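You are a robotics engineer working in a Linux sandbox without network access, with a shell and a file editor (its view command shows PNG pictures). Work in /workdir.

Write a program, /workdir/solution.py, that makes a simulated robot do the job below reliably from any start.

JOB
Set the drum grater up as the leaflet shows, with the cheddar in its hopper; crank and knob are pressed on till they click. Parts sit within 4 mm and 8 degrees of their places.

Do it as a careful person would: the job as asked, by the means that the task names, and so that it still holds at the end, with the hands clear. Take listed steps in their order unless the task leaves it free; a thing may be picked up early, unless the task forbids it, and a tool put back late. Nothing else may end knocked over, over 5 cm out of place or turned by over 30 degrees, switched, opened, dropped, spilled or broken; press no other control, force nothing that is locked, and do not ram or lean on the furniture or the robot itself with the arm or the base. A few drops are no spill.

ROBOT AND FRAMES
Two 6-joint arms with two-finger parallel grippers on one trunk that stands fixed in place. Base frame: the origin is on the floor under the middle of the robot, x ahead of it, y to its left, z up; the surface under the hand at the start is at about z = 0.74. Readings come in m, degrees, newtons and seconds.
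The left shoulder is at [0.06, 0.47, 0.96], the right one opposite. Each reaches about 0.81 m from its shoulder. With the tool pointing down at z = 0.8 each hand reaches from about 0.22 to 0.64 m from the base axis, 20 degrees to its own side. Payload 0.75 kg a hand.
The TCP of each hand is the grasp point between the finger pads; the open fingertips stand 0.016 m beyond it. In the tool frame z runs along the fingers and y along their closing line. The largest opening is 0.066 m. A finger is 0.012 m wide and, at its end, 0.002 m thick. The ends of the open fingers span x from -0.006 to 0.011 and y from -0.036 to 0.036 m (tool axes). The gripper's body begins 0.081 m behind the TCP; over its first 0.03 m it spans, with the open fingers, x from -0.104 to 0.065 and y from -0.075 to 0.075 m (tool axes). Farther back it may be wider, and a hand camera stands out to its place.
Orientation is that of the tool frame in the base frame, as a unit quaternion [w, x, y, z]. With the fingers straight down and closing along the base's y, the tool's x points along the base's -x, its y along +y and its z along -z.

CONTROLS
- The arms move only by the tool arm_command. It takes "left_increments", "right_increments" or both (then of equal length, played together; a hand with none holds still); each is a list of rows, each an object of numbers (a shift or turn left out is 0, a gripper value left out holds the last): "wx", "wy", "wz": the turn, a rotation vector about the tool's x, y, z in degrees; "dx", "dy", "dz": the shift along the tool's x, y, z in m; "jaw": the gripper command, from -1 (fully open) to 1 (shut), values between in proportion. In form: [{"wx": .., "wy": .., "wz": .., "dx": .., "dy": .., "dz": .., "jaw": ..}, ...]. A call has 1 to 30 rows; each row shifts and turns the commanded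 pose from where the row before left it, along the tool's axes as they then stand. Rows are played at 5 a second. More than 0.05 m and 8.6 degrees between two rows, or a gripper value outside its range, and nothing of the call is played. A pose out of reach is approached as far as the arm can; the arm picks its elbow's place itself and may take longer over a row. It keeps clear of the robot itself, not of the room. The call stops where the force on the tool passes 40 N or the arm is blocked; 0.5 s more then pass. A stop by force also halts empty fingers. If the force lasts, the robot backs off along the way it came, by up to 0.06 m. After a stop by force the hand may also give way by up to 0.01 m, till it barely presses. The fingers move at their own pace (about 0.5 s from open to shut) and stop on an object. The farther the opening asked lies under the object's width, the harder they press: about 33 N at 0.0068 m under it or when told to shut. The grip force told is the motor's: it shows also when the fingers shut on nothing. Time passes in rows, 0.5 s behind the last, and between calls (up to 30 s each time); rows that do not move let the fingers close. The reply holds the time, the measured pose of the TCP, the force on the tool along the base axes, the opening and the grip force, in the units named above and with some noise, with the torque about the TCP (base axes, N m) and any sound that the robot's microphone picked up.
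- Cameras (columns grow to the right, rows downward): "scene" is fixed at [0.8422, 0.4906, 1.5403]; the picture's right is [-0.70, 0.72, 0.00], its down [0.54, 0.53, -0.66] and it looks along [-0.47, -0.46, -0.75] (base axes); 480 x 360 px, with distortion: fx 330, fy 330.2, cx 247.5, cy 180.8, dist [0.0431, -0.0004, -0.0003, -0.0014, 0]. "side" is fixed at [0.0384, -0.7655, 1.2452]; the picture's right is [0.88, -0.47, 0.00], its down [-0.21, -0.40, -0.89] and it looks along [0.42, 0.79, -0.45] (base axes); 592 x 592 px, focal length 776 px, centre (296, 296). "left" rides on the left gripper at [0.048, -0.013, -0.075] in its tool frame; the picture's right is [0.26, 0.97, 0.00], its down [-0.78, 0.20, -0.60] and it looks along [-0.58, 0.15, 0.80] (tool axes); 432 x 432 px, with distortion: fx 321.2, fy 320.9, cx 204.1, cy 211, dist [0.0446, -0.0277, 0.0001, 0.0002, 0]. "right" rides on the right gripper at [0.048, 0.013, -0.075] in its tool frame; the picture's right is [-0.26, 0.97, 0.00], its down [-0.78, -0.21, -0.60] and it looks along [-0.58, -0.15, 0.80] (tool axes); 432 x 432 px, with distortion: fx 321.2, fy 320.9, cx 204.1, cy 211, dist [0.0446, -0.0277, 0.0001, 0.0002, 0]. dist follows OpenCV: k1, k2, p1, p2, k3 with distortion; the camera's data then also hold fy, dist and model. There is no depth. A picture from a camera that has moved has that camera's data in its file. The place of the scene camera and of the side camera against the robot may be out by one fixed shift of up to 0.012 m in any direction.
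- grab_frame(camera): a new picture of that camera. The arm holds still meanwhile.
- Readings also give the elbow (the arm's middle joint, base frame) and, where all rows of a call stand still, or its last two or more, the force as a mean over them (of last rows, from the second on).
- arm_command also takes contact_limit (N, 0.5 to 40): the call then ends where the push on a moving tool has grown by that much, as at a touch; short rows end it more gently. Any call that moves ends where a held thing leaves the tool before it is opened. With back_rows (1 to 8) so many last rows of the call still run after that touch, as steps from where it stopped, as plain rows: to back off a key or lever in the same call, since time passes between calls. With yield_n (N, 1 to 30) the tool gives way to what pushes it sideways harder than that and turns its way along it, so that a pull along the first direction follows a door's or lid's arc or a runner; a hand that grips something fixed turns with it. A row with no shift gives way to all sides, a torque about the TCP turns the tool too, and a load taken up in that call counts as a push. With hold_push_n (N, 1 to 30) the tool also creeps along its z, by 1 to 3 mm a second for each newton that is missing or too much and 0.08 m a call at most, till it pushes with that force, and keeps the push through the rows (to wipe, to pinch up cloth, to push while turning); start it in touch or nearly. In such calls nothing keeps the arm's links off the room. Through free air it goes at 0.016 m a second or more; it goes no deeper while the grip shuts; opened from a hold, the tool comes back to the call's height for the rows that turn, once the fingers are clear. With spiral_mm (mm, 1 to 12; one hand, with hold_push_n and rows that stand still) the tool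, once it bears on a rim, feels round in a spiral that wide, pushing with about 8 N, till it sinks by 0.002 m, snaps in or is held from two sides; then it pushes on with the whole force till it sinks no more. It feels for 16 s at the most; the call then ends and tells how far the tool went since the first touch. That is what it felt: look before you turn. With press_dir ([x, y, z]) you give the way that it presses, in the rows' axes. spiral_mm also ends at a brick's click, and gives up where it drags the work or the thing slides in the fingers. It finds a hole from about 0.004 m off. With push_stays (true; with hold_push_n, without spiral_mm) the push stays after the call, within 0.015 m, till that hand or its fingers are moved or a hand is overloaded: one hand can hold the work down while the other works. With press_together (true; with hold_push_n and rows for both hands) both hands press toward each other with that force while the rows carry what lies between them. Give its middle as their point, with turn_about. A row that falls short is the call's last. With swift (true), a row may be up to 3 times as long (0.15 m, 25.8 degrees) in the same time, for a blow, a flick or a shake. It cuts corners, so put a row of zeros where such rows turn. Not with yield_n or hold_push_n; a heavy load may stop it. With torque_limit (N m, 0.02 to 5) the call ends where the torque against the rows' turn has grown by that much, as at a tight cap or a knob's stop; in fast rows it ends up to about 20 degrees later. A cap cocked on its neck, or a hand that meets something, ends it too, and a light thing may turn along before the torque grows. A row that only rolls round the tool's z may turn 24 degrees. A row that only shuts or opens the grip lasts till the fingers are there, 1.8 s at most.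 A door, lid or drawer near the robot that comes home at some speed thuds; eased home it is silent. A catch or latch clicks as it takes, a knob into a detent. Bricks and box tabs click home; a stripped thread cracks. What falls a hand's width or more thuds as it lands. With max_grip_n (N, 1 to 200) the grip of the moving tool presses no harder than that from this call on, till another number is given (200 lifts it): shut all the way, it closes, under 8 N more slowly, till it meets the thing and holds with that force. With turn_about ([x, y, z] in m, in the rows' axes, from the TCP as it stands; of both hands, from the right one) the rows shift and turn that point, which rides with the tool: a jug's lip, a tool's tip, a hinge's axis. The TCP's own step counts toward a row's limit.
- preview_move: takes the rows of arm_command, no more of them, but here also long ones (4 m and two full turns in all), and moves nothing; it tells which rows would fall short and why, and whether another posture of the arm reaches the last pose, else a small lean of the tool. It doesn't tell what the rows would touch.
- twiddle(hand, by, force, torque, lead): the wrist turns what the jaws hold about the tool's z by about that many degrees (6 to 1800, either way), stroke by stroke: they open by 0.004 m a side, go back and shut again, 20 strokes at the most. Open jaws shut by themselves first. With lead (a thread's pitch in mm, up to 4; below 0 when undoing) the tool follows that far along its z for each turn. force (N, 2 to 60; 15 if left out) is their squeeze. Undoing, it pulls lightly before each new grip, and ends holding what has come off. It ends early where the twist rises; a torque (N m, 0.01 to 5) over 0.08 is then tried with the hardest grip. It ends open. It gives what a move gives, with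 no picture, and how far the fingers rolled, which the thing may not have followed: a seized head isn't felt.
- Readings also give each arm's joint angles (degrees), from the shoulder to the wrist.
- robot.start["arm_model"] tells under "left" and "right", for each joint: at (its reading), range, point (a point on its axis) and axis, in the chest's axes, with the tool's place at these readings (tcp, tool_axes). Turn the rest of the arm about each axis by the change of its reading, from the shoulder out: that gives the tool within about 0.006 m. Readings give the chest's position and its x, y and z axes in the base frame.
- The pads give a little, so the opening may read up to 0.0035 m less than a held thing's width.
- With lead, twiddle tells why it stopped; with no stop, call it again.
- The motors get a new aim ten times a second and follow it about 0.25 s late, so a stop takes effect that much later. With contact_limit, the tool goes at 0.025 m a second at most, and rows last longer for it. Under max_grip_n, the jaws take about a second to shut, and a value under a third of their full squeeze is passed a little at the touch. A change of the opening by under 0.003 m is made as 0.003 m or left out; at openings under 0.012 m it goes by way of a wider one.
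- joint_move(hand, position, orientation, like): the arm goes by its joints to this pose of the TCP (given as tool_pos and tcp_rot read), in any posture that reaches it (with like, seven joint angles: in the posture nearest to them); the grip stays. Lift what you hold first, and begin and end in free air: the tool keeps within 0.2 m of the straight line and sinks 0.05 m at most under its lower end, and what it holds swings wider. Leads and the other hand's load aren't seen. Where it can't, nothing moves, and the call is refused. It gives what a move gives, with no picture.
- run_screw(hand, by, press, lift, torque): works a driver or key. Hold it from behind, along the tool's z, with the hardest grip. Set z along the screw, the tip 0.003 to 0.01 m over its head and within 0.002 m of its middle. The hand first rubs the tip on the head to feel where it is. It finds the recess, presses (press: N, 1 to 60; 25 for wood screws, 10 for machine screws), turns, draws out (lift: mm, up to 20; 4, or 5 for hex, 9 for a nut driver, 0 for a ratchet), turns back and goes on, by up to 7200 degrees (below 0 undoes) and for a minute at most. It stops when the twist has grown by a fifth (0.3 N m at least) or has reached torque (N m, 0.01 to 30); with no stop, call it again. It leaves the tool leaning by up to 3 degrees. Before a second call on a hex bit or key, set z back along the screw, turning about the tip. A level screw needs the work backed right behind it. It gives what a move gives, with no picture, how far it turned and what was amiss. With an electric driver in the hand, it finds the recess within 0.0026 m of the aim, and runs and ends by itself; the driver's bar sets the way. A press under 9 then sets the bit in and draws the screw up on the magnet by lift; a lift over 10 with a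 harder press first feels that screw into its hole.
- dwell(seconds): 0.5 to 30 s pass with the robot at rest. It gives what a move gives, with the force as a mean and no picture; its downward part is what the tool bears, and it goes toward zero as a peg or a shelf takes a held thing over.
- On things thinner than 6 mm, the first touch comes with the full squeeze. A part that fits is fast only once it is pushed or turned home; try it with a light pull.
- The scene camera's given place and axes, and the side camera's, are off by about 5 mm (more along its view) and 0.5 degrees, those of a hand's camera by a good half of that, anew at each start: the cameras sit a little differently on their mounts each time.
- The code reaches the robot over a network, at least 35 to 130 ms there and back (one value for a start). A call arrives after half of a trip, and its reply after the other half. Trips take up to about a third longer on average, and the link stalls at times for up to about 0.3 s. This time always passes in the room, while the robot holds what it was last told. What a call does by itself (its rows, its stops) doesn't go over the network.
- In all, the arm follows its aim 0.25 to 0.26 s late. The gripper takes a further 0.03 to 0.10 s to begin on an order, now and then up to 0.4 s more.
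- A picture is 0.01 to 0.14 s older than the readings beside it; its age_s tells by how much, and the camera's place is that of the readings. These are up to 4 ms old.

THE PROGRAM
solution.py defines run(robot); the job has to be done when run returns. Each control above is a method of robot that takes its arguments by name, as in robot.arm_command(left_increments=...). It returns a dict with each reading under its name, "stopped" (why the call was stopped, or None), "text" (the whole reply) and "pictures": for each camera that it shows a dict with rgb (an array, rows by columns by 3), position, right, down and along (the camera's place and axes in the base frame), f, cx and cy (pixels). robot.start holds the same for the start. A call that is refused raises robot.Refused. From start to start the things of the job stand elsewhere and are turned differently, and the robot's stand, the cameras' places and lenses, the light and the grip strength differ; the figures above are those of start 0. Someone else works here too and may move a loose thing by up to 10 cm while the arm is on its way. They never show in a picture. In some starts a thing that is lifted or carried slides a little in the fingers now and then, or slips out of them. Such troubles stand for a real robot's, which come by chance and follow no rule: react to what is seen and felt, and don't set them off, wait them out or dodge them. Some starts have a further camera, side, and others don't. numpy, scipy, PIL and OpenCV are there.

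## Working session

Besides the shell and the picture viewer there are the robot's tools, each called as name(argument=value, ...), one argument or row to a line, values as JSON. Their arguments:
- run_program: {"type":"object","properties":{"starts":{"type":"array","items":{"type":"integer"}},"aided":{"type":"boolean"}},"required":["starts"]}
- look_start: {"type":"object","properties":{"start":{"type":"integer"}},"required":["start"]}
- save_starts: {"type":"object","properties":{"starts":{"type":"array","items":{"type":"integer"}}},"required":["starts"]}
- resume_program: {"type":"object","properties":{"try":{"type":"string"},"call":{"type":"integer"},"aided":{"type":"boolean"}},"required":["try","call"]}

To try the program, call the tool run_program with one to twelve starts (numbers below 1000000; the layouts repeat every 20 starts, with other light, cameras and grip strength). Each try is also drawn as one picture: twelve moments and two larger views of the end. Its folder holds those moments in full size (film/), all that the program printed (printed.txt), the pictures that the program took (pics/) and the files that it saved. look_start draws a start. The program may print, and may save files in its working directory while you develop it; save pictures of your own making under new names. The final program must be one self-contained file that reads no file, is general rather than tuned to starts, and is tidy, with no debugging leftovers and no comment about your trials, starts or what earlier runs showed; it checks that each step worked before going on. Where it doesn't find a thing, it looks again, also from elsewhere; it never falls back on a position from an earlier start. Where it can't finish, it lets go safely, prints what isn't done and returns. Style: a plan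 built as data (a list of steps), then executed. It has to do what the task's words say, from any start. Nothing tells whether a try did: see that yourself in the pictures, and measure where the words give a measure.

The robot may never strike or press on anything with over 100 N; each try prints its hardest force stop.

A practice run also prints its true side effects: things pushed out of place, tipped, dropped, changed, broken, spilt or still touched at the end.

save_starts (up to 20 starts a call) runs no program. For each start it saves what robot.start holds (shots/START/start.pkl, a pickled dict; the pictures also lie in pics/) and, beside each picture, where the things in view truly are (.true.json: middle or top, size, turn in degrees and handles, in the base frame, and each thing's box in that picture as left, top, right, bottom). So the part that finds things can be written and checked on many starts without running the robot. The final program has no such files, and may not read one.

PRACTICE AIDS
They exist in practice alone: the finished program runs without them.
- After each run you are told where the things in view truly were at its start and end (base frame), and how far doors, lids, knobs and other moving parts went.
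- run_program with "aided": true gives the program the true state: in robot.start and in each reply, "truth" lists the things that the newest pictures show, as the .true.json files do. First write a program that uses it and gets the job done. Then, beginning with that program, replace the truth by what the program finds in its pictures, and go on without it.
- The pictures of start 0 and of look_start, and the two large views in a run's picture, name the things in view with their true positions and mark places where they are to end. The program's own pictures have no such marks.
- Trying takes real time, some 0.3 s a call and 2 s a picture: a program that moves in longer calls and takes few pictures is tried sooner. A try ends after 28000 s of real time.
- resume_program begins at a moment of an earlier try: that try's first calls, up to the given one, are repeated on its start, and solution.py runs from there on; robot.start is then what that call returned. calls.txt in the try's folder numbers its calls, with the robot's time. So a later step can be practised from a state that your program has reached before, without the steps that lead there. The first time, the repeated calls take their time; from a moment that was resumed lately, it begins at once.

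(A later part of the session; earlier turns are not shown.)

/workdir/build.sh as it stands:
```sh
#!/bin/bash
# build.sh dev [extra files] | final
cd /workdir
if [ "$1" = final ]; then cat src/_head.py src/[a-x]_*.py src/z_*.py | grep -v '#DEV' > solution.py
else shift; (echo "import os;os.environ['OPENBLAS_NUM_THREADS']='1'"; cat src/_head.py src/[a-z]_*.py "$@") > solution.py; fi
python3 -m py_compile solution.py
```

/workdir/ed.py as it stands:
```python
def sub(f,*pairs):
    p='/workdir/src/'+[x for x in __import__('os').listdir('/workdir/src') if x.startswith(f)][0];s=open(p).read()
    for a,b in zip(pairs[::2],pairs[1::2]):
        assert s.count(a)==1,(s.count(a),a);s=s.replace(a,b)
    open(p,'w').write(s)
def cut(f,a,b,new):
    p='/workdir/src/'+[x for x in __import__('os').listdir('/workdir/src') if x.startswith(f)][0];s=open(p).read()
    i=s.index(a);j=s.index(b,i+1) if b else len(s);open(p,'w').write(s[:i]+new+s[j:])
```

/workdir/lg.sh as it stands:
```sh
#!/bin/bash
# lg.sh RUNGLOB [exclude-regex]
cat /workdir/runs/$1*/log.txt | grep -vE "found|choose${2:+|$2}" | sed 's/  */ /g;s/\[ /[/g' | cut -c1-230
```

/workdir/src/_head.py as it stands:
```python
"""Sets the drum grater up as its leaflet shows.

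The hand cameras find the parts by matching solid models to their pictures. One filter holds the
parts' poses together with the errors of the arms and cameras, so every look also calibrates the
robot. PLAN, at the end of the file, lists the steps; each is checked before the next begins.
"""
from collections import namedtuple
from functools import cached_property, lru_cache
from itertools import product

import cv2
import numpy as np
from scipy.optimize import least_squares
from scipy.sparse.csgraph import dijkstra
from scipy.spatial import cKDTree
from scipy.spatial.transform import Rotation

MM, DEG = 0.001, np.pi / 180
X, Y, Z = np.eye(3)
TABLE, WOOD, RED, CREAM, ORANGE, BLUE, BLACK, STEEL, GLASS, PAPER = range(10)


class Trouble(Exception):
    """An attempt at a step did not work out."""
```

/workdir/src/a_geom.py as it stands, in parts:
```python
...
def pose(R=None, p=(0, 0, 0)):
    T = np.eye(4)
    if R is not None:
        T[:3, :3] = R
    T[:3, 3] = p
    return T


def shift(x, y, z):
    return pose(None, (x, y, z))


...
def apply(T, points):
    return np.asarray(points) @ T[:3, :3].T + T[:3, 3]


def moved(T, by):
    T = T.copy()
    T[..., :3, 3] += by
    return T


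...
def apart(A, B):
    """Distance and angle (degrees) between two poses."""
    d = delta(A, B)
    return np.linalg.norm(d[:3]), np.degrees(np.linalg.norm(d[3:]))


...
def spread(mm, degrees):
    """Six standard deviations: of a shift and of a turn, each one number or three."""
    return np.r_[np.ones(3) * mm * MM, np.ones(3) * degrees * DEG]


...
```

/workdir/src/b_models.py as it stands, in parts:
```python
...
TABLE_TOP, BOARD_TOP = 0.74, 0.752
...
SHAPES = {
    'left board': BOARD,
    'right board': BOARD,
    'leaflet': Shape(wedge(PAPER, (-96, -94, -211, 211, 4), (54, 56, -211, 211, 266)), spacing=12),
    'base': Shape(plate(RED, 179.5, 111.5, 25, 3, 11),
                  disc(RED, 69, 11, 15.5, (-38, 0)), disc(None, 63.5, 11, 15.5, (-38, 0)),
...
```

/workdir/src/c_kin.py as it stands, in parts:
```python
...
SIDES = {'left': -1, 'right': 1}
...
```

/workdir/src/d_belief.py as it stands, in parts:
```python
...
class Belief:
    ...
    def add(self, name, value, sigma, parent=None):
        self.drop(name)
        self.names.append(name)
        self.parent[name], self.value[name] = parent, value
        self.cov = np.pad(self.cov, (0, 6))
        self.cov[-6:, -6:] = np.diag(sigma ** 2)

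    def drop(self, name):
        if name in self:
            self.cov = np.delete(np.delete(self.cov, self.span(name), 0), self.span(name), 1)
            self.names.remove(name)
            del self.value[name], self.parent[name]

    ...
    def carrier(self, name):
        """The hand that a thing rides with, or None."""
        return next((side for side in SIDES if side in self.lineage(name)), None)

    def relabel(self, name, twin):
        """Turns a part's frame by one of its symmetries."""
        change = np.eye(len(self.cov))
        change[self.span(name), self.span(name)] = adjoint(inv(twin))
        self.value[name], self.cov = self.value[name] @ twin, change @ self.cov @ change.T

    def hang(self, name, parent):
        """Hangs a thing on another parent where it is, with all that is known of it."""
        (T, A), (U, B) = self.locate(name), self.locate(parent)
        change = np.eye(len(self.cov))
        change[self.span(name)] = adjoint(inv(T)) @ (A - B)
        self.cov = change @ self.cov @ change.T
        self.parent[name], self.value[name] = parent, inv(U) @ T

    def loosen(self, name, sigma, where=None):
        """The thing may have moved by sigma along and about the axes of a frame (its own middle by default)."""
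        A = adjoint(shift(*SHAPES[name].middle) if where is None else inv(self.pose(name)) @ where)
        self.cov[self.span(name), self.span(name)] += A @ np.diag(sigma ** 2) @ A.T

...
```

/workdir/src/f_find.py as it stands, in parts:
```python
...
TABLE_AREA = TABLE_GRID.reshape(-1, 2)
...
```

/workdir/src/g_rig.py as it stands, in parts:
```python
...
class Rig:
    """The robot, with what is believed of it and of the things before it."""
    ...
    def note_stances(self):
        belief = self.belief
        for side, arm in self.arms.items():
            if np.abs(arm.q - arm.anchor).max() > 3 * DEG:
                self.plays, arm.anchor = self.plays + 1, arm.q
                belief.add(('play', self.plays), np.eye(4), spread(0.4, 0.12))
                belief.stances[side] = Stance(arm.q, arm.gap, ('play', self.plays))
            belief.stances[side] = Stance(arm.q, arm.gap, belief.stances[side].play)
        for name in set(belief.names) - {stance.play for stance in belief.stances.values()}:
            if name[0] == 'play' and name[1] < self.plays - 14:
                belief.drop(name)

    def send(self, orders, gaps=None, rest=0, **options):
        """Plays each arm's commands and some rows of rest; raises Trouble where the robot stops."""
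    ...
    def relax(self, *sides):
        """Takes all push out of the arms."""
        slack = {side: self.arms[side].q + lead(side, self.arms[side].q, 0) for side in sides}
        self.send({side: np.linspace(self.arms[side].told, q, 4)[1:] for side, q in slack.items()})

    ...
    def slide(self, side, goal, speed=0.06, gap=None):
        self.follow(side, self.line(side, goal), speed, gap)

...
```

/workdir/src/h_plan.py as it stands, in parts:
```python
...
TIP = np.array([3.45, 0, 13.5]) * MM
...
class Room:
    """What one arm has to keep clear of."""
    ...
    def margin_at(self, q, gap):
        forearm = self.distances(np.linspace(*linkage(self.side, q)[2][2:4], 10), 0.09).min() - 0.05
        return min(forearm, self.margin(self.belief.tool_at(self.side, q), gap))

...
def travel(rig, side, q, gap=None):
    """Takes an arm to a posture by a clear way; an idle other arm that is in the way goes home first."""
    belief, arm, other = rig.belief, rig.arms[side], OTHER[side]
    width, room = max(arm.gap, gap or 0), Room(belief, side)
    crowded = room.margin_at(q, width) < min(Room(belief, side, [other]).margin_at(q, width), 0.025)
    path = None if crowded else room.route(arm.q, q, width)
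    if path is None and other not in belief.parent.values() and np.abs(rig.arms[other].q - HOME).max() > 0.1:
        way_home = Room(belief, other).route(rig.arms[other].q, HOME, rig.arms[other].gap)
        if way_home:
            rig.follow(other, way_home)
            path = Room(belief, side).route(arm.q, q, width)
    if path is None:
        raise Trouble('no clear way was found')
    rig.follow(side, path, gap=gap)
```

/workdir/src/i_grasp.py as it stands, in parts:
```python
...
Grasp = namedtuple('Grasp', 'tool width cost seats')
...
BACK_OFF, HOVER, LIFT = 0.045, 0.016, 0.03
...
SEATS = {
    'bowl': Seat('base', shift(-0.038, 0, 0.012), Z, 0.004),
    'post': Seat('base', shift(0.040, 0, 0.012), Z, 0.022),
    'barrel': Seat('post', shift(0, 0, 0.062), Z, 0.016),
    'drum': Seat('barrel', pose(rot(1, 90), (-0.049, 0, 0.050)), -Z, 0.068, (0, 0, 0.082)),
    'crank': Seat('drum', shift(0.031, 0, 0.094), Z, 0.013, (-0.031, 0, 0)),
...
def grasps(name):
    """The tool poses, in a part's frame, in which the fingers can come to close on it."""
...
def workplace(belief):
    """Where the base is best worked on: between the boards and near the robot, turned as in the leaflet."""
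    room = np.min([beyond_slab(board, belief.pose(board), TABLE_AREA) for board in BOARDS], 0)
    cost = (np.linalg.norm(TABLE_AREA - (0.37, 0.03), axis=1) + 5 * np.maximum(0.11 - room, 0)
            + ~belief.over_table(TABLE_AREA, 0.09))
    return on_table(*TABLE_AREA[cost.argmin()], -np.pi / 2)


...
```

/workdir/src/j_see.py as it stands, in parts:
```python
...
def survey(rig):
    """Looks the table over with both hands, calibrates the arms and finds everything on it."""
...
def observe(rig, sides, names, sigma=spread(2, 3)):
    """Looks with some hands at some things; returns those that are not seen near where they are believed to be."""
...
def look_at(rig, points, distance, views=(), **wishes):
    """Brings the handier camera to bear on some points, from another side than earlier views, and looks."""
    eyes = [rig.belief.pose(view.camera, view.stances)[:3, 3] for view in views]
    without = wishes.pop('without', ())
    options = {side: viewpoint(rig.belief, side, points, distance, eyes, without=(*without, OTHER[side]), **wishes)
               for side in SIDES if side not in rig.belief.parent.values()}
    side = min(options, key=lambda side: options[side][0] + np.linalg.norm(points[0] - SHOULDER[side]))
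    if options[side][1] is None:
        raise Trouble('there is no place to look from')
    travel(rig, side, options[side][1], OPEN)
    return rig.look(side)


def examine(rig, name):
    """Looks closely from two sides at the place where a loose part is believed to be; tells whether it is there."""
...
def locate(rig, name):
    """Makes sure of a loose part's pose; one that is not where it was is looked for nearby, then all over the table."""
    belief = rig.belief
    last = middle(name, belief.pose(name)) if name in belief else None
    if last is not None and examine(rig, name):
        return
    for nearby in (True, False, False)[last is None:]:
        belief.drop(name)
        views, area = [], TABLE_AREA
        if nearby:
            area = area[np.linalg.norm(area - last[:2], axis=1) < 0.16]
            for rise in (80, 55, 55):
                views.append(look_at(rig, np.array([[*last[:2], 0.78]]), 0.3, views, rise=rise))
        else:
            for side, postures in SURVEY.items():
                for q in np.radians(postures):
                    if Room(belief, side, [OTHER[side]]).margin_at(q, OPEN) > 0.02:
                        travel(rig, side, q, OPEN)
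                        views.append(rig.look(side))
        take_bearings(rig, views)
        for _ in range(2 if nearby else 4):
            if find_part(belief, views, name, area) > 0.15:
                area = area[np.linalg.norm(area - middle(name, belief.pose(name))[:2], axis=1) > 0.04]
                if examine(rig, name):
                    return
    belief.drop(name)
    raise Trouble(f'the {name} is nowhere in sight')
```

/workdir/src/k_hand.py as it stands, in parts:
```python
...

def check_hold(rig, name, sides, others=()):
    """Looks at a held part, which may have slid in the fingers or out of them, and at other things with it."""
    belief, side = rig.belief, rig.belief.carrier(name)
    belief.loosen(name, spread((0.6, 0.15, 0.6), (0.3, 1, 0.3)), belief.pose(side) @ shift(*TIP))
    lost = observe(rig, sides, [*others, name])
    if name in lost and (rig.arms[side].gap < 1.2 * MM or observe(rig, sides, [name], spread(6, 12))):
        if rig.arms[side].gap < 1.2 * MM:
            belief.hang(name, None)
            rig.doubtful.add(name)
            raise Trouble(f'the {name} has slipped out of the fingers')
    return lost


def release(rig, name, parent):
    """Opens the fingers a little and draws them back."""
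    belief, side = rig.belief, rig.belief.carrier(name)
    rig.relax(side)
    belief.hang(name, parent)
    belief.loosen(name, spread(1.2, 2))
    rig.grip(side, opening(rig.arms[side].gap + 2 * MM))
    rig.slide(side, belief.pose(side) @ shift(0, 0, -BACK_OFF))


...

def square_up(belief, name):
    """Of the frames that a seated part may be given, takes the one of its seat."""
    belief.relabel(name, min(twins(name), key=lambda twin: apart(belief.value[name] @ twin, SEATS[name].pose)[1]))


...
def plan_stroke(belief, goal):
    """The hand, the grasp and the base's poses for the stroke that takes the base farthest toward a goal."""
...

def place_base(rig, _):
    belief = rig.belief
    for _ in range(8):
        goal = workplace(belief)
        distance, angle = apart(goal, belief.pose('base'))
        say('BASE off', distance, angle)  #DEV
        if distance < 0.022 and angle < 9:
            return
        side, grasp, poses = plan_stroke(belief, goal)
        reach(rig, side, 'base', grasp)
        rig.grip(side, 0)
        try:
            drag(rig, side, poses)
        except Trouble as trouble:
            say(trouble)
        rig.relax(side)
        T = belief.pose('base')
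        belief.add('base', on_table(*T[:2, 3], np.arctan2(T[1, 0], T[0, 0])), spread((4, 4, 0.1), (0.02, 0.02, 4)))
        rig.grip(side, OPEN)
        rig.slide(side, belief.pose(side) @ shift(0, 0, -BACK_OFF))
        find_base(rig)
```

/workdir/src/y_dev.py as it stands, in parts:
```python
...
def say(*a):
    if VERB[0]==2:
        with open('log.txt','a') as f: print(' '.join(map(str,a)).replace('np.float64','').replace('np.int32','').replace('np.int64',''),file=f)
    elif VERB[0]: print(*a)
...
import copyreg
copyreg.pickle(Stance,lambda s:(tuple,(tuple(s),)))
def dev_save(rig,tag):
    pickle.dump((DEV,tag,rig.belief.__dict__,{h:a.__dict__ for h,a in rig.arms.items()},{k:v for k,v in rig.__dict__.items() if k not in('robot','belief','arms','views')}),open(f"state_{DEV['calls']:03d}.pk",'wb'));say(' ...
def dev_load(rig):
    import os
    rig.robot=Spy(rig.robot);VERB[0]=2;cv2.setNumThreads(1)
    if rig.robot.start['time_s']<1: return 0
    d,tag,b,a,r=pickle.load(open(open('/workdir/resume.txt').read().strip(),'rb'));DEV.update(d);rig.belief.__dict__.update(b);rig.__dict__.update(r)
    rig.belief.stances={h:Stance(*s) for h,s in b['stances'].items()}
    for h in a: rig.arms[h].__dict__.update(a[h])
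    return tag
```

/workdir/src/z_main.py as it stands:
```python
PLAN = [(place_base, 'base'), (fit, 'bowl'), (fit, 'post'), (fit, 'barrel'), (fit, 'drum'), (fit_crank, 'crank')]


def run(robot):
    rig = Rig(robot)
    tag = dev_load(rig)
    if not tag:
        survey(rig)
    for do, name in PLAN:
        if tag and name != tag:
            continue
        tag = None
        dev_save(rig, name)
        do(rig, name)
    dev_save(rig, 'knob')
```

```bash
cd /workdir && ./lg.sh 016 'bearings|track|steer'; cat runs/016*/printed.txt | tail
```

```text
== state crank call 171 t 363.9 cpu 1 wall 106
 examine 175 crank True crank[-0.6 0.4 0. ] tilt 90.1/90
plan crank [(0), (50), (70), (1)] right [(1.51), (1.53), (1.82), (1.5), (1.96), (2.09)] tool [-0.01 0.18 -0.98] [0. 0.17 -0.98] 0.008
 observe 178 ['right'] lost [] crank[-0.6 0.4 0.1] tilt 89.9/90
 gripped crank 0.0065 0.008
 observe 183 ['right'] lost [] crank[0.1 0.5 0.6] tilt 90.7/91
plan crank [(0), (50), (70), (1)] right [(0.0), (1.59), (1.82), (1.5), (1.96), (2.08)] tool [-0.02 0.17 -0.98] [-0. 0.16 -0.99] 0.0065
 observe 185 ['right'] lost [] crank[0.1 -0.8 0.5] tilt 89.6/90
 advance crank 0.002 [-0.02 -0.52 0.27 0.02 -0.01 0.13] [-10.1 0.1 8.7]
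 examine 194 crank True crank[-1. -0.8 -0.1] tilt 90.2/90
plan crank [(0), (22), (1)] right [(1.83), (1.5), (1.96), (2.07)] tool [-0. 0.77 -0.64] [-0.56 0.32 -0.77] 0.008
 observe 197 ['right'] lost [] crank[-0.3 -0.6 0.5] tilt 89.0/90
 gripped crank 0.0065 0.008
 observe 202 ['right'] lost [] crank[-0. -0.6 0.3] tilt 89.4/90
plan crank [(0), (22), (1)] right [(0.0), (1.5), (1.96), (2.07)] tool [-0. 0.75 -0.66] [-0.56 0.32 -0.76] 0.0065
 !! 203 stopped in row 10 (right hand): the held thing left the tool; the commanded pose is now the measured one stopped in row 10 (right hand): the held thing left the tool; the commanded pose is now the measured one
    ~~~~~~^^^^^^^^^^^^^^^^^^^^^^^^^^^^^^^^^^^^^^^^^^^^^^^^^^^^^^^^^^^^^^^^^^^^^^^^^^^^^^^^^^^
  File "solution.py", line 1430, in travel
    rig.follow(side, path, gap=gap)
    ~~~~~~~~~~^^^^^^^^^^^^^^^^^^^^^
  File "solution.py", line 1238, in follow
    self.send({side: orders}, None if gap is None else {side: gap})
    ~~~~~~~~~^^^^^^^^^^^^^^^^^^^^^^^^^^^^^^^^^^^^^^^^^^^^^^^^^^^^^^
  File "solution.py", line 1231, in send
    raise Trouble(f'the arm stopped: {reply["stopped"]}')
<run_path>.Trouble: the arm stopped: stopped in row 10 (right hand): the held thing left the tool; the commanded pose is now the measured one
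```

View /workdir/runs/016_start15/202_obs_crank.jpg

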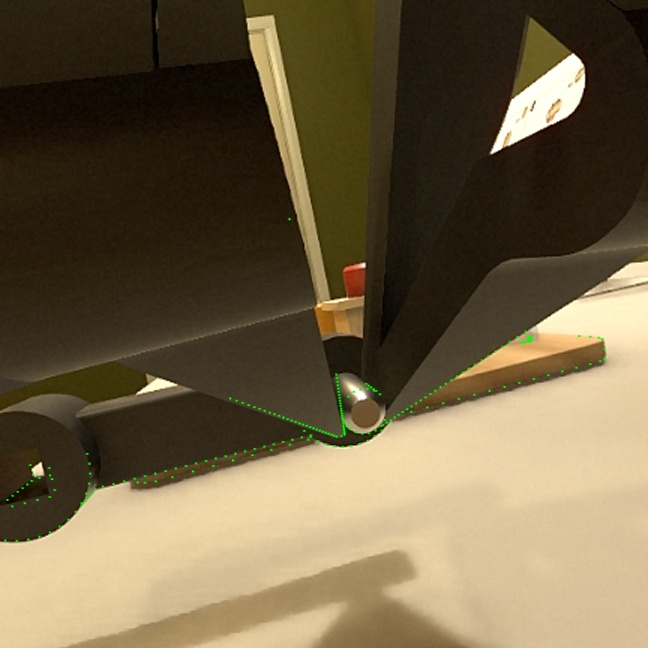

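```bash
cd /workdir && python3 - <<'E'
from ed import *
sub('d_','''    def relabel(''','''    def load(self, side):
        """The thing that a hand holds, or None."""
        return next((name for name in self.things if self.parent[name] == side), None)

    def relabel(''')
sub('h_',"other not in belief.parent.values()","not belief.load(other)")
sub('j_',"if side not in rig.belief.parent.values()}","if not rig.belief.load(side)}",
"    if last is not None and examine(rig, name):","    if name not in rig.doubtful and examine(rig, name):",
"        belief.drop(name)\n        views, area = [], TABLE_AREA","        belief.drop(name)\n        rig.doubtful.add(name)\n        views, area = [], TABLE_AREA")
cut('k_','def check_hold(','def release(','''def has_slipped(rig, side):
    """Whether a hand has lost its load, which is then taken to lie somewhere below."""
    belief, name = rig.belief, rig.belief.load(side)
    if rig.arms[side].gap > 1.2 * MM:
        return False
    belief.hang(name, None)
    T = belief.pose(name)
    belief.value[name] = moved(T, Z * (BOARD_TOP - apply(T, SHAPES[name].corners)[:, 2].min()))
    rig.doubtful.add(name)
    return True


def check_hold(rig, name, sides, others=()):
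    """Looks at a held part, which may have slid in the fingers or out of them, and at other things with it."""
    belief, side = rig.belief, rig.belief.carrier(name)
    if has_slipped(rig, side):
        raise Trouble(f'the {name} has slipped out of the fingers')
    belief.loosen(name, spread((0.6, 0.15, 0.6), (0.3, 1, 0.3)), belief.pose(side) @ shift(*TIP))
    lost = observe(rig, sides, [*others, name])
    return lost and observe(rig, sides, lost, spread(6, 12))


''')
open('src/z_main.py','w').write('''# ---------------------------------------------------------------- the plan

Step = namedtuple('Step', 'words part do done')

PLAN = [
    Step('turn the base as the leaflet shows it', 'base', place_base, base_placed),
    Step('set the bowl in the ring of the base', 'bowl', fit, seated),
    Step('stand the post in the socket', 'post', fit, seated),
    Step('set the barrel on the post', 'barrel', fit, seated),
    Step('slide the drum into the barrel', 'drum', fit, seated),
    Step('press the crank onto the shaft till it clicks', 'crank', fit_crank, seated),
]
ATTEMPTS = 5


def recover(rig):
    """Takes the push out of the arms, notes what has fallen, and draws empty hands back."""
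    belief = rig.belief
    rig.relax(*SIDES)
    for side, arm in rig.arms.items():
        if not belief.load(side) or has_slipped(rig, side):
            if Room(belief, side).margin_at(arm.q, arm.gap) < 0.012:
                rig.slide(side, belief.pose(side) @ shift(0, 0, -BACK_OFF))


def attempt(rig, action, *details):
    """Tries something, and gets the robot clear if it does not work out."""
    try:
        action(rig, *details)
        return True
    except (Trouble, rig.robot.Refused) as trouble:
        print(f'Trouble: {trouble}')
        say('TROUBLE', DEV['calls'], trouble)  #DEV
        if action is not recover:
            attempt(rig, recover)
        return False


def run(robot):
    rig = Rig(robot)
    if not dev_load(rig):
        survey(rig)
    tries = []
    while step := next((step for step in PLAN if not step.done(rig, step.part)), None):
        if tries.count(step) == ATTEMPTS:
            break
        tries.append(step)
        dev_save(rig, step.part)  #DEV
        attempt(rig, step.do, step.part)
    dev_save(rig, 'end')
''')
sub('k_','''def square_up(''','''def seated(rig, name):
    return rig.belief.parent.get(name) == SEATS[name].on


def square_up(''',
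'''def place_base(rig, _):
    belief = rig.belief
    for _ in range(8):
        goal = workplace(belief)
        distance, angle = apart(goal, belief.pose('base'))
        say('BASE off', distance, angle)  #DEV
        if distance < 0.022 and angle < 9:
            return
        side, grasp, poses = plan_stroke(belief, goal)
''','''def base_placed(rig, name):
    distance, angle = apart(workplace(rig.belief), rig.belief.pose(name))
    return distance < 0.022 and angle < 9 or name in rig.belief.parent.values()


def place_base(rig, name):
    belief = rig.belief
    for _ in range(8):
        if base_placed(rig, name):
            return
        side, grasp, poses = plan_stroke(belief, workplace(belief))
''')
E
./build.sh dev
```

```text
(no output)
```

resume_program(
  try="015_start15",
  call=171,
  aided=true,
)

```text
start 15: the program crashed; ended at 475 s after 49 calls; force stops 0; side effects: grater crank is still touched; picture: runs/017_start15/film.png
truly, at the start (base frame, m): grater base middle [0.492, 0.047, 0.757], turned -74.0 degrees; grater post middle [0.433, -0.193, 0.791], turned -165.0 degrees; grater barrel middle [0.38, 0.258, 0.798], turned 102.0 degrees; grating drum middle [0.394, 0.38, 0.779], turned 82.0 degrees; grater hopper middle [0.523, -0.297, 0.778], turned 165.0 degrees; cheddar block middle [0.428, -0.26, 0.773], turned -178.0 degrees; grater pusher middle [0.448, -0.321, 0.782], turned 93.0 degrees; small blue bowl middle [0.567, 0.441, 0.775], turned 171.0 degrees; grater crank middle [0.371, -0.145, 0.764], turned 5.0 degrees; grater knob middle [0.365, -0.227, 0.764], turned 5.0 degrees; prep board middle [0.432, -0.23, 0.746], turned -85.0 degrees; prep board middle [0.445, 0.325, 0.75], turned -98.0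 degrees; grater leaflet middle [0.725, 0.108, 0.873], turned -87.0 degrees
truly, at the end (base frame, m): grater base middle [0.371, 0.03, 0.757], turned -94.0 degrees; grater post middle [0.368, -0.009, 0.791], turned -94.0 degrees; grater barrel middle [0.368, -0.014, 0.86], turned -94.0 degrees; grating drum middle [0.368, -0.014, 0.863], turned 177.0 degrees; grater hopper middle [0.523, -0.297, 0.778], turned 165.0 degrees; cheddar block middle [0.428, -0.26, 0.773], turned -178.0 degrees; grater pusher middle [0.448, -0.321, 0.782], turned 93.0 degrees; small blue bowl middle [0.374, 0.068, 0.775], turned 138.0 degrees; grater crank middle [0.38, -0.471, 0.785], turned -120.0 degrees; grater knob middle [0.365, -0.227, 0.764], turned 5.0 degrees; prep board middle [0.432, -0.23, 0.746], turned -85.0 degrees; prep board middle [0.445, 0.325, 0.75], turned -98.0 degrees; grater leaflet middle [0.725, 0.108, 0.873], turned -87.0 degrees
Traceback (most recent call last):
  File "solution.py", line 2183, in run
    attempt(rig, step.do, step.part)
    ~~~~~~~^^^^^^^^^^^^^^^^^^^^^^^^^
  File "solution.py", line 2163, in attempt
    action(rig, *details)
    ~~~~~~^^^^^^^^^^^^^^^
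  File "solution.py", line 1978, in fit_crank
    dev_save(rig, name)  #DEV
    ~~~~~~~~^^^^^^^^^^^
  File "solution.py", line 2126, in dev_save
    pickle.dump((DEV,tag,rig.belief.__dict__,{h:a.__dict__ for h,a in rig.arms.items()},{k:v for k,v in rig.__dict__.items() if k not in('robot','belief','arms','views')}),open(f"state_{DEV['calls']:03d}.pk",'wb'));say('== state',tag,'call',DEV['calls'],'t',DEV['t'],'cpu',round(time.process_time()),'wall',round(time.time()-T0))
    ~~~~~~~~~~~^^^^^^^^^^^^^^^^^^^^^^^^^^^^^^^^^^^^^^^^^^^^^^^^^^^^^^^^^^^^^^^^^^^^^^^^^^^^^^^^^^^^^^^^^^^^^^^^^^^^^^^^^^^^^^^^^^^^^^^^^^^^^^^^^^^^^^^^^^^^^^^^^^^^^^^^^^^^^^^^^^^^^^^^^^^^^^^^^^^^^^^^^^^^^^^^^^^^^^^
_pickle.PicklingError: Can't pickle <class '<run_path>.Grasp'>: import of module '<run_path>' failed
```

```bash
cd /workdir && ./lg.sh 017 'bearings|track|steer' | tail -n +9
```

```text
 advance crank 0.002 [-1.07 -0.06 0.57 -0.01 0.14 0.19] [2.6 -1.8 11. ]
 examine 194 crank True crank[-0.9 -0.5 -0.1] tilt 90.2/90
plan crank [(0), (22), (1)] right [(1.85), (1.5), (1.96), (2.07)] tool [0.01 0.77 -0.64] [-0.56 0.32 -0.77] 0.008
 observe 197 ['right'] lost [] crank[-0.3 -0.5 0.5] tilt 88.6/90
 gripped crank 0.0065 0.008
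 observe 202 ['right'] lost [] crank[-0.2 -1. -0. ] tilt 90.0/90
plan crank [(0), (22), (1)] right [(0.0), (1.5), (1.96), (2.07)] tool [0. 0.75 -0.66] [-0.58 0.33 -0.75] 0.0065
 observe 204 ['right'] lost [] crank[-0.7 -1.4 0.6] tilt 0.6/1
 advance crank 0.002 [-0.53 1.07 -0.15 0.34 0.3 0.05] [-8.6 1.4 9.4]
 examine 213 crank True crank[-0. -1. -0.3] tilt 0.1/0
plan crank [(0), (1)] right [(1.95), (2.07)] tool [-0.17 -0.3 -0.94] [0.06 0.93 -0.35] 0.024
 observe 215 ['right'] lost [] crank[-0.1 -1. -0.3] tilt 0.1/0
 gripped crank 0.0223 0.024
 observe 220 ['right'] lost [] crank[0.2 -1.1 0. ] tilt 0.2/0
plan crank [(0), (1)] right [(0.0), (2.22)] tool [-0.17 -0.29 -0.94] [0.06 0.93 -0.35] 0.0223
```

```bash
cd /workdir && python3 - <<'E'
from ed import *
sub('y_',"copyreg.pickle(Stance,lambda s:(tuple,(tuple(s),)))","for c_ in (Stance,Grasp): copyreg.pickle(c_,lambda s:(tuple,(tuple(s),)))",
"    for h in a: rig.arms","    rig.grasps={h:Grasp(*g) for h,g in rig.grasps.items()}\n    for h in a: rig.arms")
E
./build.sh dev
```

```text
(no output)
```

resume_program(
  try="015_start15",
  call=171,
  aided=true,
)

```text
start 15: the program ran to its end; ended at 545 s after 87 calls; force stops 1, the hardest at 40 N; side effects: grater barrel is still touched; grater drum is still touched; grater crank is still touched; picture: runs/018_start15/film.png
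truly, at the start (base frame, m): grater base middle [0.492, 0.047, 0.757], turned -74.0 degrees; grater post middle [0.433, -0.193, 0.791], turned -165.0 degrees; grater barrel middle [0.38, 0.258, 0.798], turned 102.0 degrees; grating drum middle [0.394, 0.38, 0.779], turned 82.0 degrees; grater hopper middle [0.523, -0.297, 0.778], turned 165.0 degrees; cheddar block middle [0.428, -0.26, 0.773], turned -178.0 degrees; grater pusher middle [0.448, -0.321, 0.782], turned 93.0 degrees; small blue bowl middle [0.567, 0.441, 0.775], turned 171.0 degrees; grater crank middle [0.371, -0.145, 0.764], turned 5.0 degrees; grater knob middle [0.365, -0.227, 0.764], turned 5.0 degrees; prep board middle [0.432, -0.23, 0.746], turned -85.0 degrees; prep board middle [0.445, 0.325, 0.75], turned -98.0 degrees; grater leaflet middle [0.725, 0.108, 0.873], turned -87.0 degrees
truly, at the end (base frame, m): grater base middle [0.371, 0.031, 0.757], turned -94.0 degrees; grater post middle [0.369, -0.009, 0.791], turned -95.0 degrees; grater barrel middle [0.369, -0.013, 0.862], turned -96.0 degrees; grating drum middle [0.369, -0.012, 0.865], turned 165.0 degrees; grater hopper middle [0.523, -0.297, 0.778], turned 165.0 degrees; cheddar block middle [0.428, -0.26, 0.773], turned -178.0 degrees; grater pusher middle [0.448, -0.321, 0.782], turned 93.0 degrees; small blue bowl middle [0.374, 0.068, 0.775], turned 138.0 degrees; grater crank middle [0.363, -0.067, 0.834], turned 39.0 degrees; grater knob middle [0.365, -0.227, 0.764], turned 5.0 degrees; prep board middle [0.432, -0.23, 0.746], turned -85.0 degrees; prep board middle [0.445, 0.325, 0.75], turned -98.0 degrees; grater leaflet middle [0.725, 0.108, 0.873], turned -87.0 degrees
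Trouble: the arm stopped: stopped in row 2 (right hand): the force on the tool passed its limit at 40 N (the readings are from after the stop); the commanded pose is now the measured one
Trouble: no clear way was found
Trouble: no clear way was found
Trouble: no clear way was found
Trouble: no clear way was found
Trouble: no clear way was found
```

```bash
cd /workdir && ./lg.sh 018 'bearings|track|steer' | tail -n +9
```

```text
 advance crank 0.002 [0.97 -0.32 -0.04 0.02 -0.03 0.45] [-2.2 -1.6 9.6]
 examine 195 crank True crank[-0.5 -0.8 -0. ] tilt 90.5/90
plan crank [(0), (22), (1)] right [(1.84), (1.5), (1.96), (2.07)] tool [-0. 0.77 -0.64] [-0.56 0.32 -0.77] 0.008
 observe 197 ['right'] lost [] crank[-0.3 -0.7 0. ] tilt 90.3/90
 gripped crank 0.0065 0.008
 observe 203 ['right'] lost [] crank[0.4 0.5 0.6] tilt 88.7/90
plan crank [(0), (22), (1)] right [(0.0), (1.51), (1.96), (2.07)] tool [-0.01 0.77 -0.64] [-0.51 0.35 -0.78] 0.0065
 observe 205 ['right'] lost [] crank[0.4 -1.5 0.4] tilt 0.9/1
 advance crank 0.002 [-0.72 1.07 0.39 0.18 0.51 0.33] [-12.8 3.3 11.2]
 examine 214 crank True crank[0.3 -0.8 -0.3] tilt 0.1/0
plan crank [(0), (1)] right [(1.95), (2.07)] tool [-0.17 -0.3 -0.94] [0.06 0.93 -0.36] 0.024
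 observe 216 ['right'] lost [] crank[0.2 -0.9 -0.3] tilt 0.1/0
 gripped crank 0.0226 0.024
 observe 221 ['right'] lost [] crank[-0.5 -0.7 -0.2] tilt 0.2/0
plan crank [(0), (1)] right [(0.0), (2.17)] tool [-0.17 -0.3 -0.94] [0.06 0.93 -0.36] 0.0226
== state crank call 221 t 475.0 cpu 11 wall 92
 observe 225 ['left', 'right'] lost [] drum[-0.9 1.5 1.7] tilt 91.0/90 crank[-0. 0.1 0.2] tilt 89.2/89
 observe 228 ['left', 'right'] lost [] drum[-0.8 1.4 1.5] tilt 90.6/90 crank[-0.1 0.7 0.2] tilt 90.9/91
handiest drum ((0.970682543932253), 'left') [-0.1 -0.93 -0.35]
 observe 231 ['left'] lost [] drum[-1.7 -0.9 1.7] tilt 88.5/90
 gripped drum 0.0564 0.058
 observe 236 {'left': -1, 'right': 1} lost [] drum[-2.6 -0.4 0.5] tilt 90.4/90 crank[-0.6 0.4 0.1] tilt 91.0/91
 advance crank 0.002 [-0.68 2.37 -2.24 0.42 -0.06 0.33] [-5.8 -7.4 5.2]
 advance crank 0.002 [-0.65 3.09 -0.95 0.55 0.07 0.19] [-6.1 -14.2 7.7]
 press 0 [0. 0. 0. 0. 0. 0.] [0. 0. 0. 0. 0. 0.] [-0.4 1.45 0.74 0.6 -0.02 0.09] [-1.2 3.5 -0.3] [-6.1 -14.2 7.7]
 press 1 [-0.43 -0.24 -0.01 -0.01 -0.09 -0.1 ] [-0.39 -0.68 -0.06 -0. -0.05 -0.16] [-0.44 1.21 0.31 0.54 -0.03 0.14] [4.6 5.1 1.2] [-10.9 -17.3 7.8]
 press 2 [-1.22 -0.28 -0.18 0.03 0.04 -0.27] [-0.72 -0.75 -0.19 -0.05 0.05 -0.07] [-0.33 0.49 0.29 0.8 0.07 0.09] [4.6 8.2 -0.5] [-5.5 -16.2 8.6]
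 press 3 [-1.34 -0.32 -0.31 0.06 0.03 -0.28] [-0.78 -1.01 -0.27 -0.08 0.12 -0.04] [-0.23 0.43 0.04 0.84 0.14 0.16] [0.1 15.3 -0.4] [-0.6 -17.5 5.9]
 press 4 [-1.02 -0.51 -0.01 -0.07 -0.08 -0.23] [-0.63 -1.29 -0.11 -0.11 0.07 -0.02] [-0.56 0.7 -0.03 0.8 0.05 0.24] [1.2 14.1 -0.1] [-2. -18. 4.6]
 press 5 [-1.04 -0.68 -0. -0.06 -0.08 -0.2 ] [-0.72 -1.57 -0.03 -0.06 0.12 0.05] [-0.48 0.83 -0.12 0.85 0.02 0.29] [6.6 13.7 -0.7] [-0.4 -19.8 4.8]
 press 6 [-0.87 -0.48 -0.28 0.02 -0. -0.13] [-0.59 -1.67 -0.06 -0.06 0.15 0. ] [-0.13 0.94 -0.46 0.73 0.09 0.23] [1.7 19.9 1. ] [-5.1 -23.7 6.9]
 press 7 [-0.64 -0.43 -0.25 0.01 0.01 -0.09] [-0.47 -1.74 -0.01 -0.07 0.13 -0.01] [-0.13 1.07 -0.59 0.68 0.08 0.2 ] [0.2 24.4 0.6] [-0.1 -21.6 3.6]
 !! 249 None heard: snap
 press 8 [1.46 1.38 -0.54 0.07 -0. 0.15] [1.92 -3.43 0.25 -0.03 0.02 -0.28] [0.56 0.64 -4.01 0.16 0.07 0.09] [0.8 24.9 -1.9] [-4.8 -22.6 4.8]
 press 9 [1.59 1.43 -0.61 0.05 0.04 0.21] [2.3 -3.53 0.31 -0.05 -0.4 -0.24] [0.67 0.23 -4.12 0.15 0.01 -0.36] [-3.5 27.8 1.6] [-9.4 -29.4 2.6]
 press 10 [1.57 1.49 -0.71 0.1 0.2 0.27] [1.97 -3.99 0.3 0.05 -0.57 -0.23] [0.8 0.38 -4.62 0.11 -0.09 -0.69] [-0.7 27. 1. ] [-14.2 -34. 5. ]
 !! 252 stopped in row 2 (right hand): the force on the tool passed its limit at 40 N (the readings are from after the stop); the commanded pose is now the measured one stops so far: 1, the hardest at 40 N / stopped in row 2 (righ
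TROUBLE 252 the arm stopped: stopped in row 2 (right hand): the force on the tool passed its limit at 40 N (the readings are from after the stop); the commanded pose is now the measured one
 !! 253 None stops so far: 1, the hardest at 40 N
== state drum call 253 t 529.0 cpu 17 wall 159
plan drum [(0), (1)] left [(0.0), (3.18)] tool [-0.12 -0.94 -0.32] [-0.38 -0.92 -0.01] 0.0552
== state drum call 253 t 529.0 cpu 17 wall 159
 !! 254 None stops so far: 1, the hardest at 40 N
== state drum call 254 t 532.0 cpu 19 wall 164
plan drum [(0), (1)] left [(0.0), (3.18)] tool [-0.12 -0.94 -0.32] [-0.38 -0.92 -0.01] 0.0552
== state drum call 254 t 532.0 cpu 19 wall 164
 !! 255 None stops so far: 1, the hardest at 40 N
== state drum call 255 t 535.0 cpu 20 wall 168
plan drum [(0), (1)] left [(0.0), (3.18)] tool [-0.12 -0.94 -0.32] [-0.38 -0.92 -0.01] 0.0552
== state drum call 255 t 535.0 cpu 20 wall 168
 !! 256 None stops so far: 1, the hardest at 40 N
== state drum call 256 t 538.5 cpu 23 wall 175
plan drum [(0), (1)] left [(0.0), (3.18)] tool [-0.12 -0.94 -0.32] [-0.38 -0.92 -0.01] 0.0552
== state drum call 256 t 538.5 cpu 23 wall 175
 !! 257 None stops so far: 1, the hardest at 40 N
== state drum call 257 t 541.7 cpu 25 wall 182
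plan drum [(0), (1)] left [(0.0), (3.18)] tool [-0.12 -0.94 -0.32] [-0.38 -0.92 -0.01] 0.0552
== state drum call 257 t 541.7 cpu 25 wall 182
 !! 258 None stops so far: 1, the hardest at 40 N
== state end call 258 t 545.0 cpu 27 wall 188
```

View /workdir/runs/018_start15/236_obs_drum_crank.jpg

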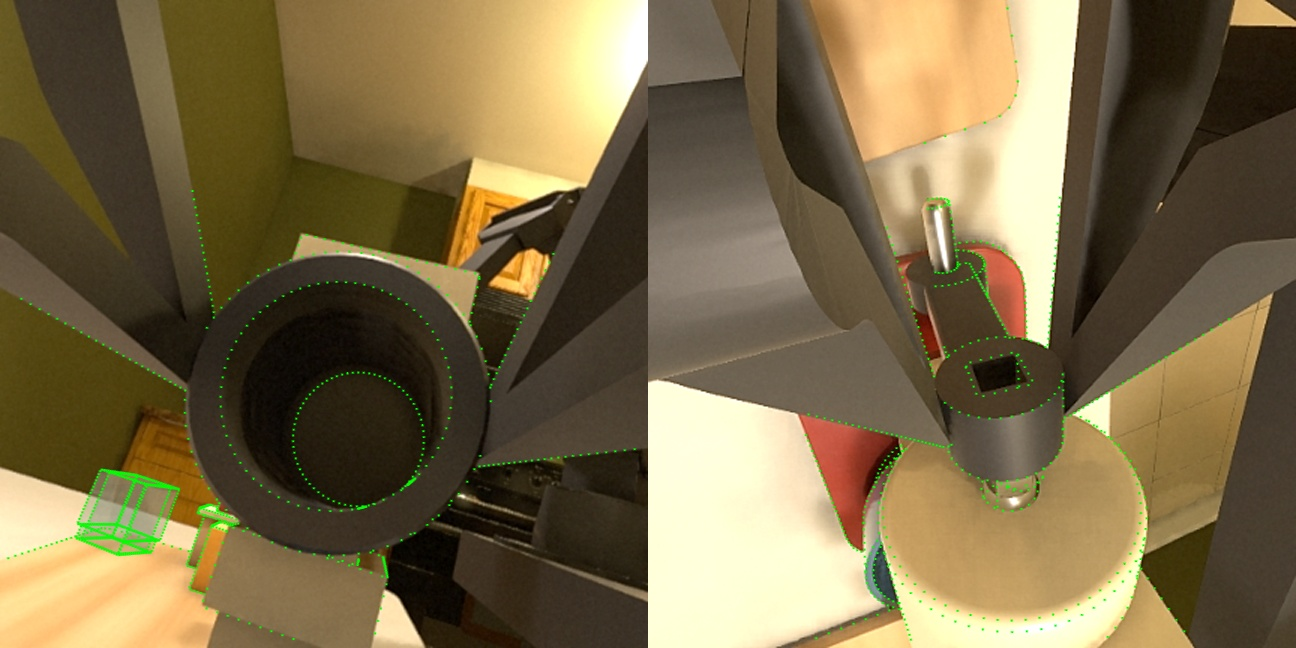

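```bash
cd /workdir && ./lg.sh 018 | sed -n '/state crank call 221/,/advance/p'
```

```text
== state crank call 221 t 475.0 cpu 11 wall 92
 bearings left board:0.90/4 right board:0.93/22 knob:0.81/10 post:0.95/9 base:0.71/44 bowl:0.79/22 barrel:0.79/161 left:0.70/36 right:0.92/30
 track drum 0.63/27 rival 0.76 [0.16 0.29] [0.07 0.1 0.07 0.01 -0.79 -0.03] [2.99 6.48]
 track crank 0.76/83 rival 0.76 [0.74 0.74] [0.16 0.01 0.25 0.31 -0.14 -0.07] [0.08 0.11]
 observe 225 ['left', 'right'] lost [] drum[-0.9 1.5 1.7] tilt 91.0/90 crank[-0. 0.1 0.2] tilt 89.2/89
 bearings left board:0.94/4 right board:0.96/15 knob:0.80/9 post:0.95/8 base:0.73/48 bowl:0.82/29 barrel:0.77/177 left:0.71/36 right:0.87/30
 track drum 0.76/20 rival 0.78 [0.3 0.32] [0.3 -0.02 -0.54 -0.44 -0.91 -0.27] [1.58 1.24]
 track crank 0.75/84 rival 0.75 [0.72 0.73] [0. -0.02 -0.02 -0.04 0.01 0.09] [0.02 0.09]
 observe 228 ['left', 'right'] lost [] drum[-0.8 1.4 1.5] tilt 90.6/90 crank[-0.1 0.7 0.2] tilt 90.9/91
handiest drum ((0.970682543932253), 'left') [-0.1 -0.93 -0.35]
 bearings right board:0.90/13 cheddar:0.87/3 pusher:0.91/2 hopper:0.64/57 barrel:0.92/17 left:0.65/36
 track drum 0.62/83 rival 0.67 [0.23 0.38] [1.6 -1.09 -1.65 -1.3 0.41 -1.06] [1.34 4.5 ]
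 observe 231 ['left'] lost [] drum[-1.7 -0.9 1.7] tilt 88.5/90
 steer [-0.18 -0.86 0.19 0.05 0.03 0.05]
 gripped drum 0.0564 0.058
 bearings left board:0.94/4 right board:0.96/17 cheddar:0.93/6 pusher:0.84/8 hopper:0.60/66 base:0.82/16 bowl:0.81/13 barrel:0.67/102 left:0.76/28 right:0.87/30
 track drum 0.64/112 rival 0.64 [0.58 0.59] [0.13 0.52 0.51 1.88 0.17 -0.52] [0.09 2.6 ]
 track crank 0.67/52 rival 0.67 [0.63 0.61] [-0.02 0.01 -0. 0. -0.03 0.05] [0.07 0.08]
 observe 236 {'left': -1, 'right': 1} lost [] drum[-2.6 -0.4 0.5] tilt 90.4/90 crank[-0.6 0.4 0.1] tilt 91.0/91
 steer [2.11 -4.29 1.48 3.77 -0.3 4.2 ]
 steer [-1.15 -0.05 -2.72 -0.21 0.28 -0.15]
 steer [-0.04 0.9 -0.39 -0.32 -0.03 -0.3 ]
 steer [0.12 0.65 -0.37 -0.34 -0.05 -0.32]
 advance crank 0.002 [-0.68 2.37 -2.24 0.42 -0.06 0.33] [-5.8 -7.4 5.2]
```

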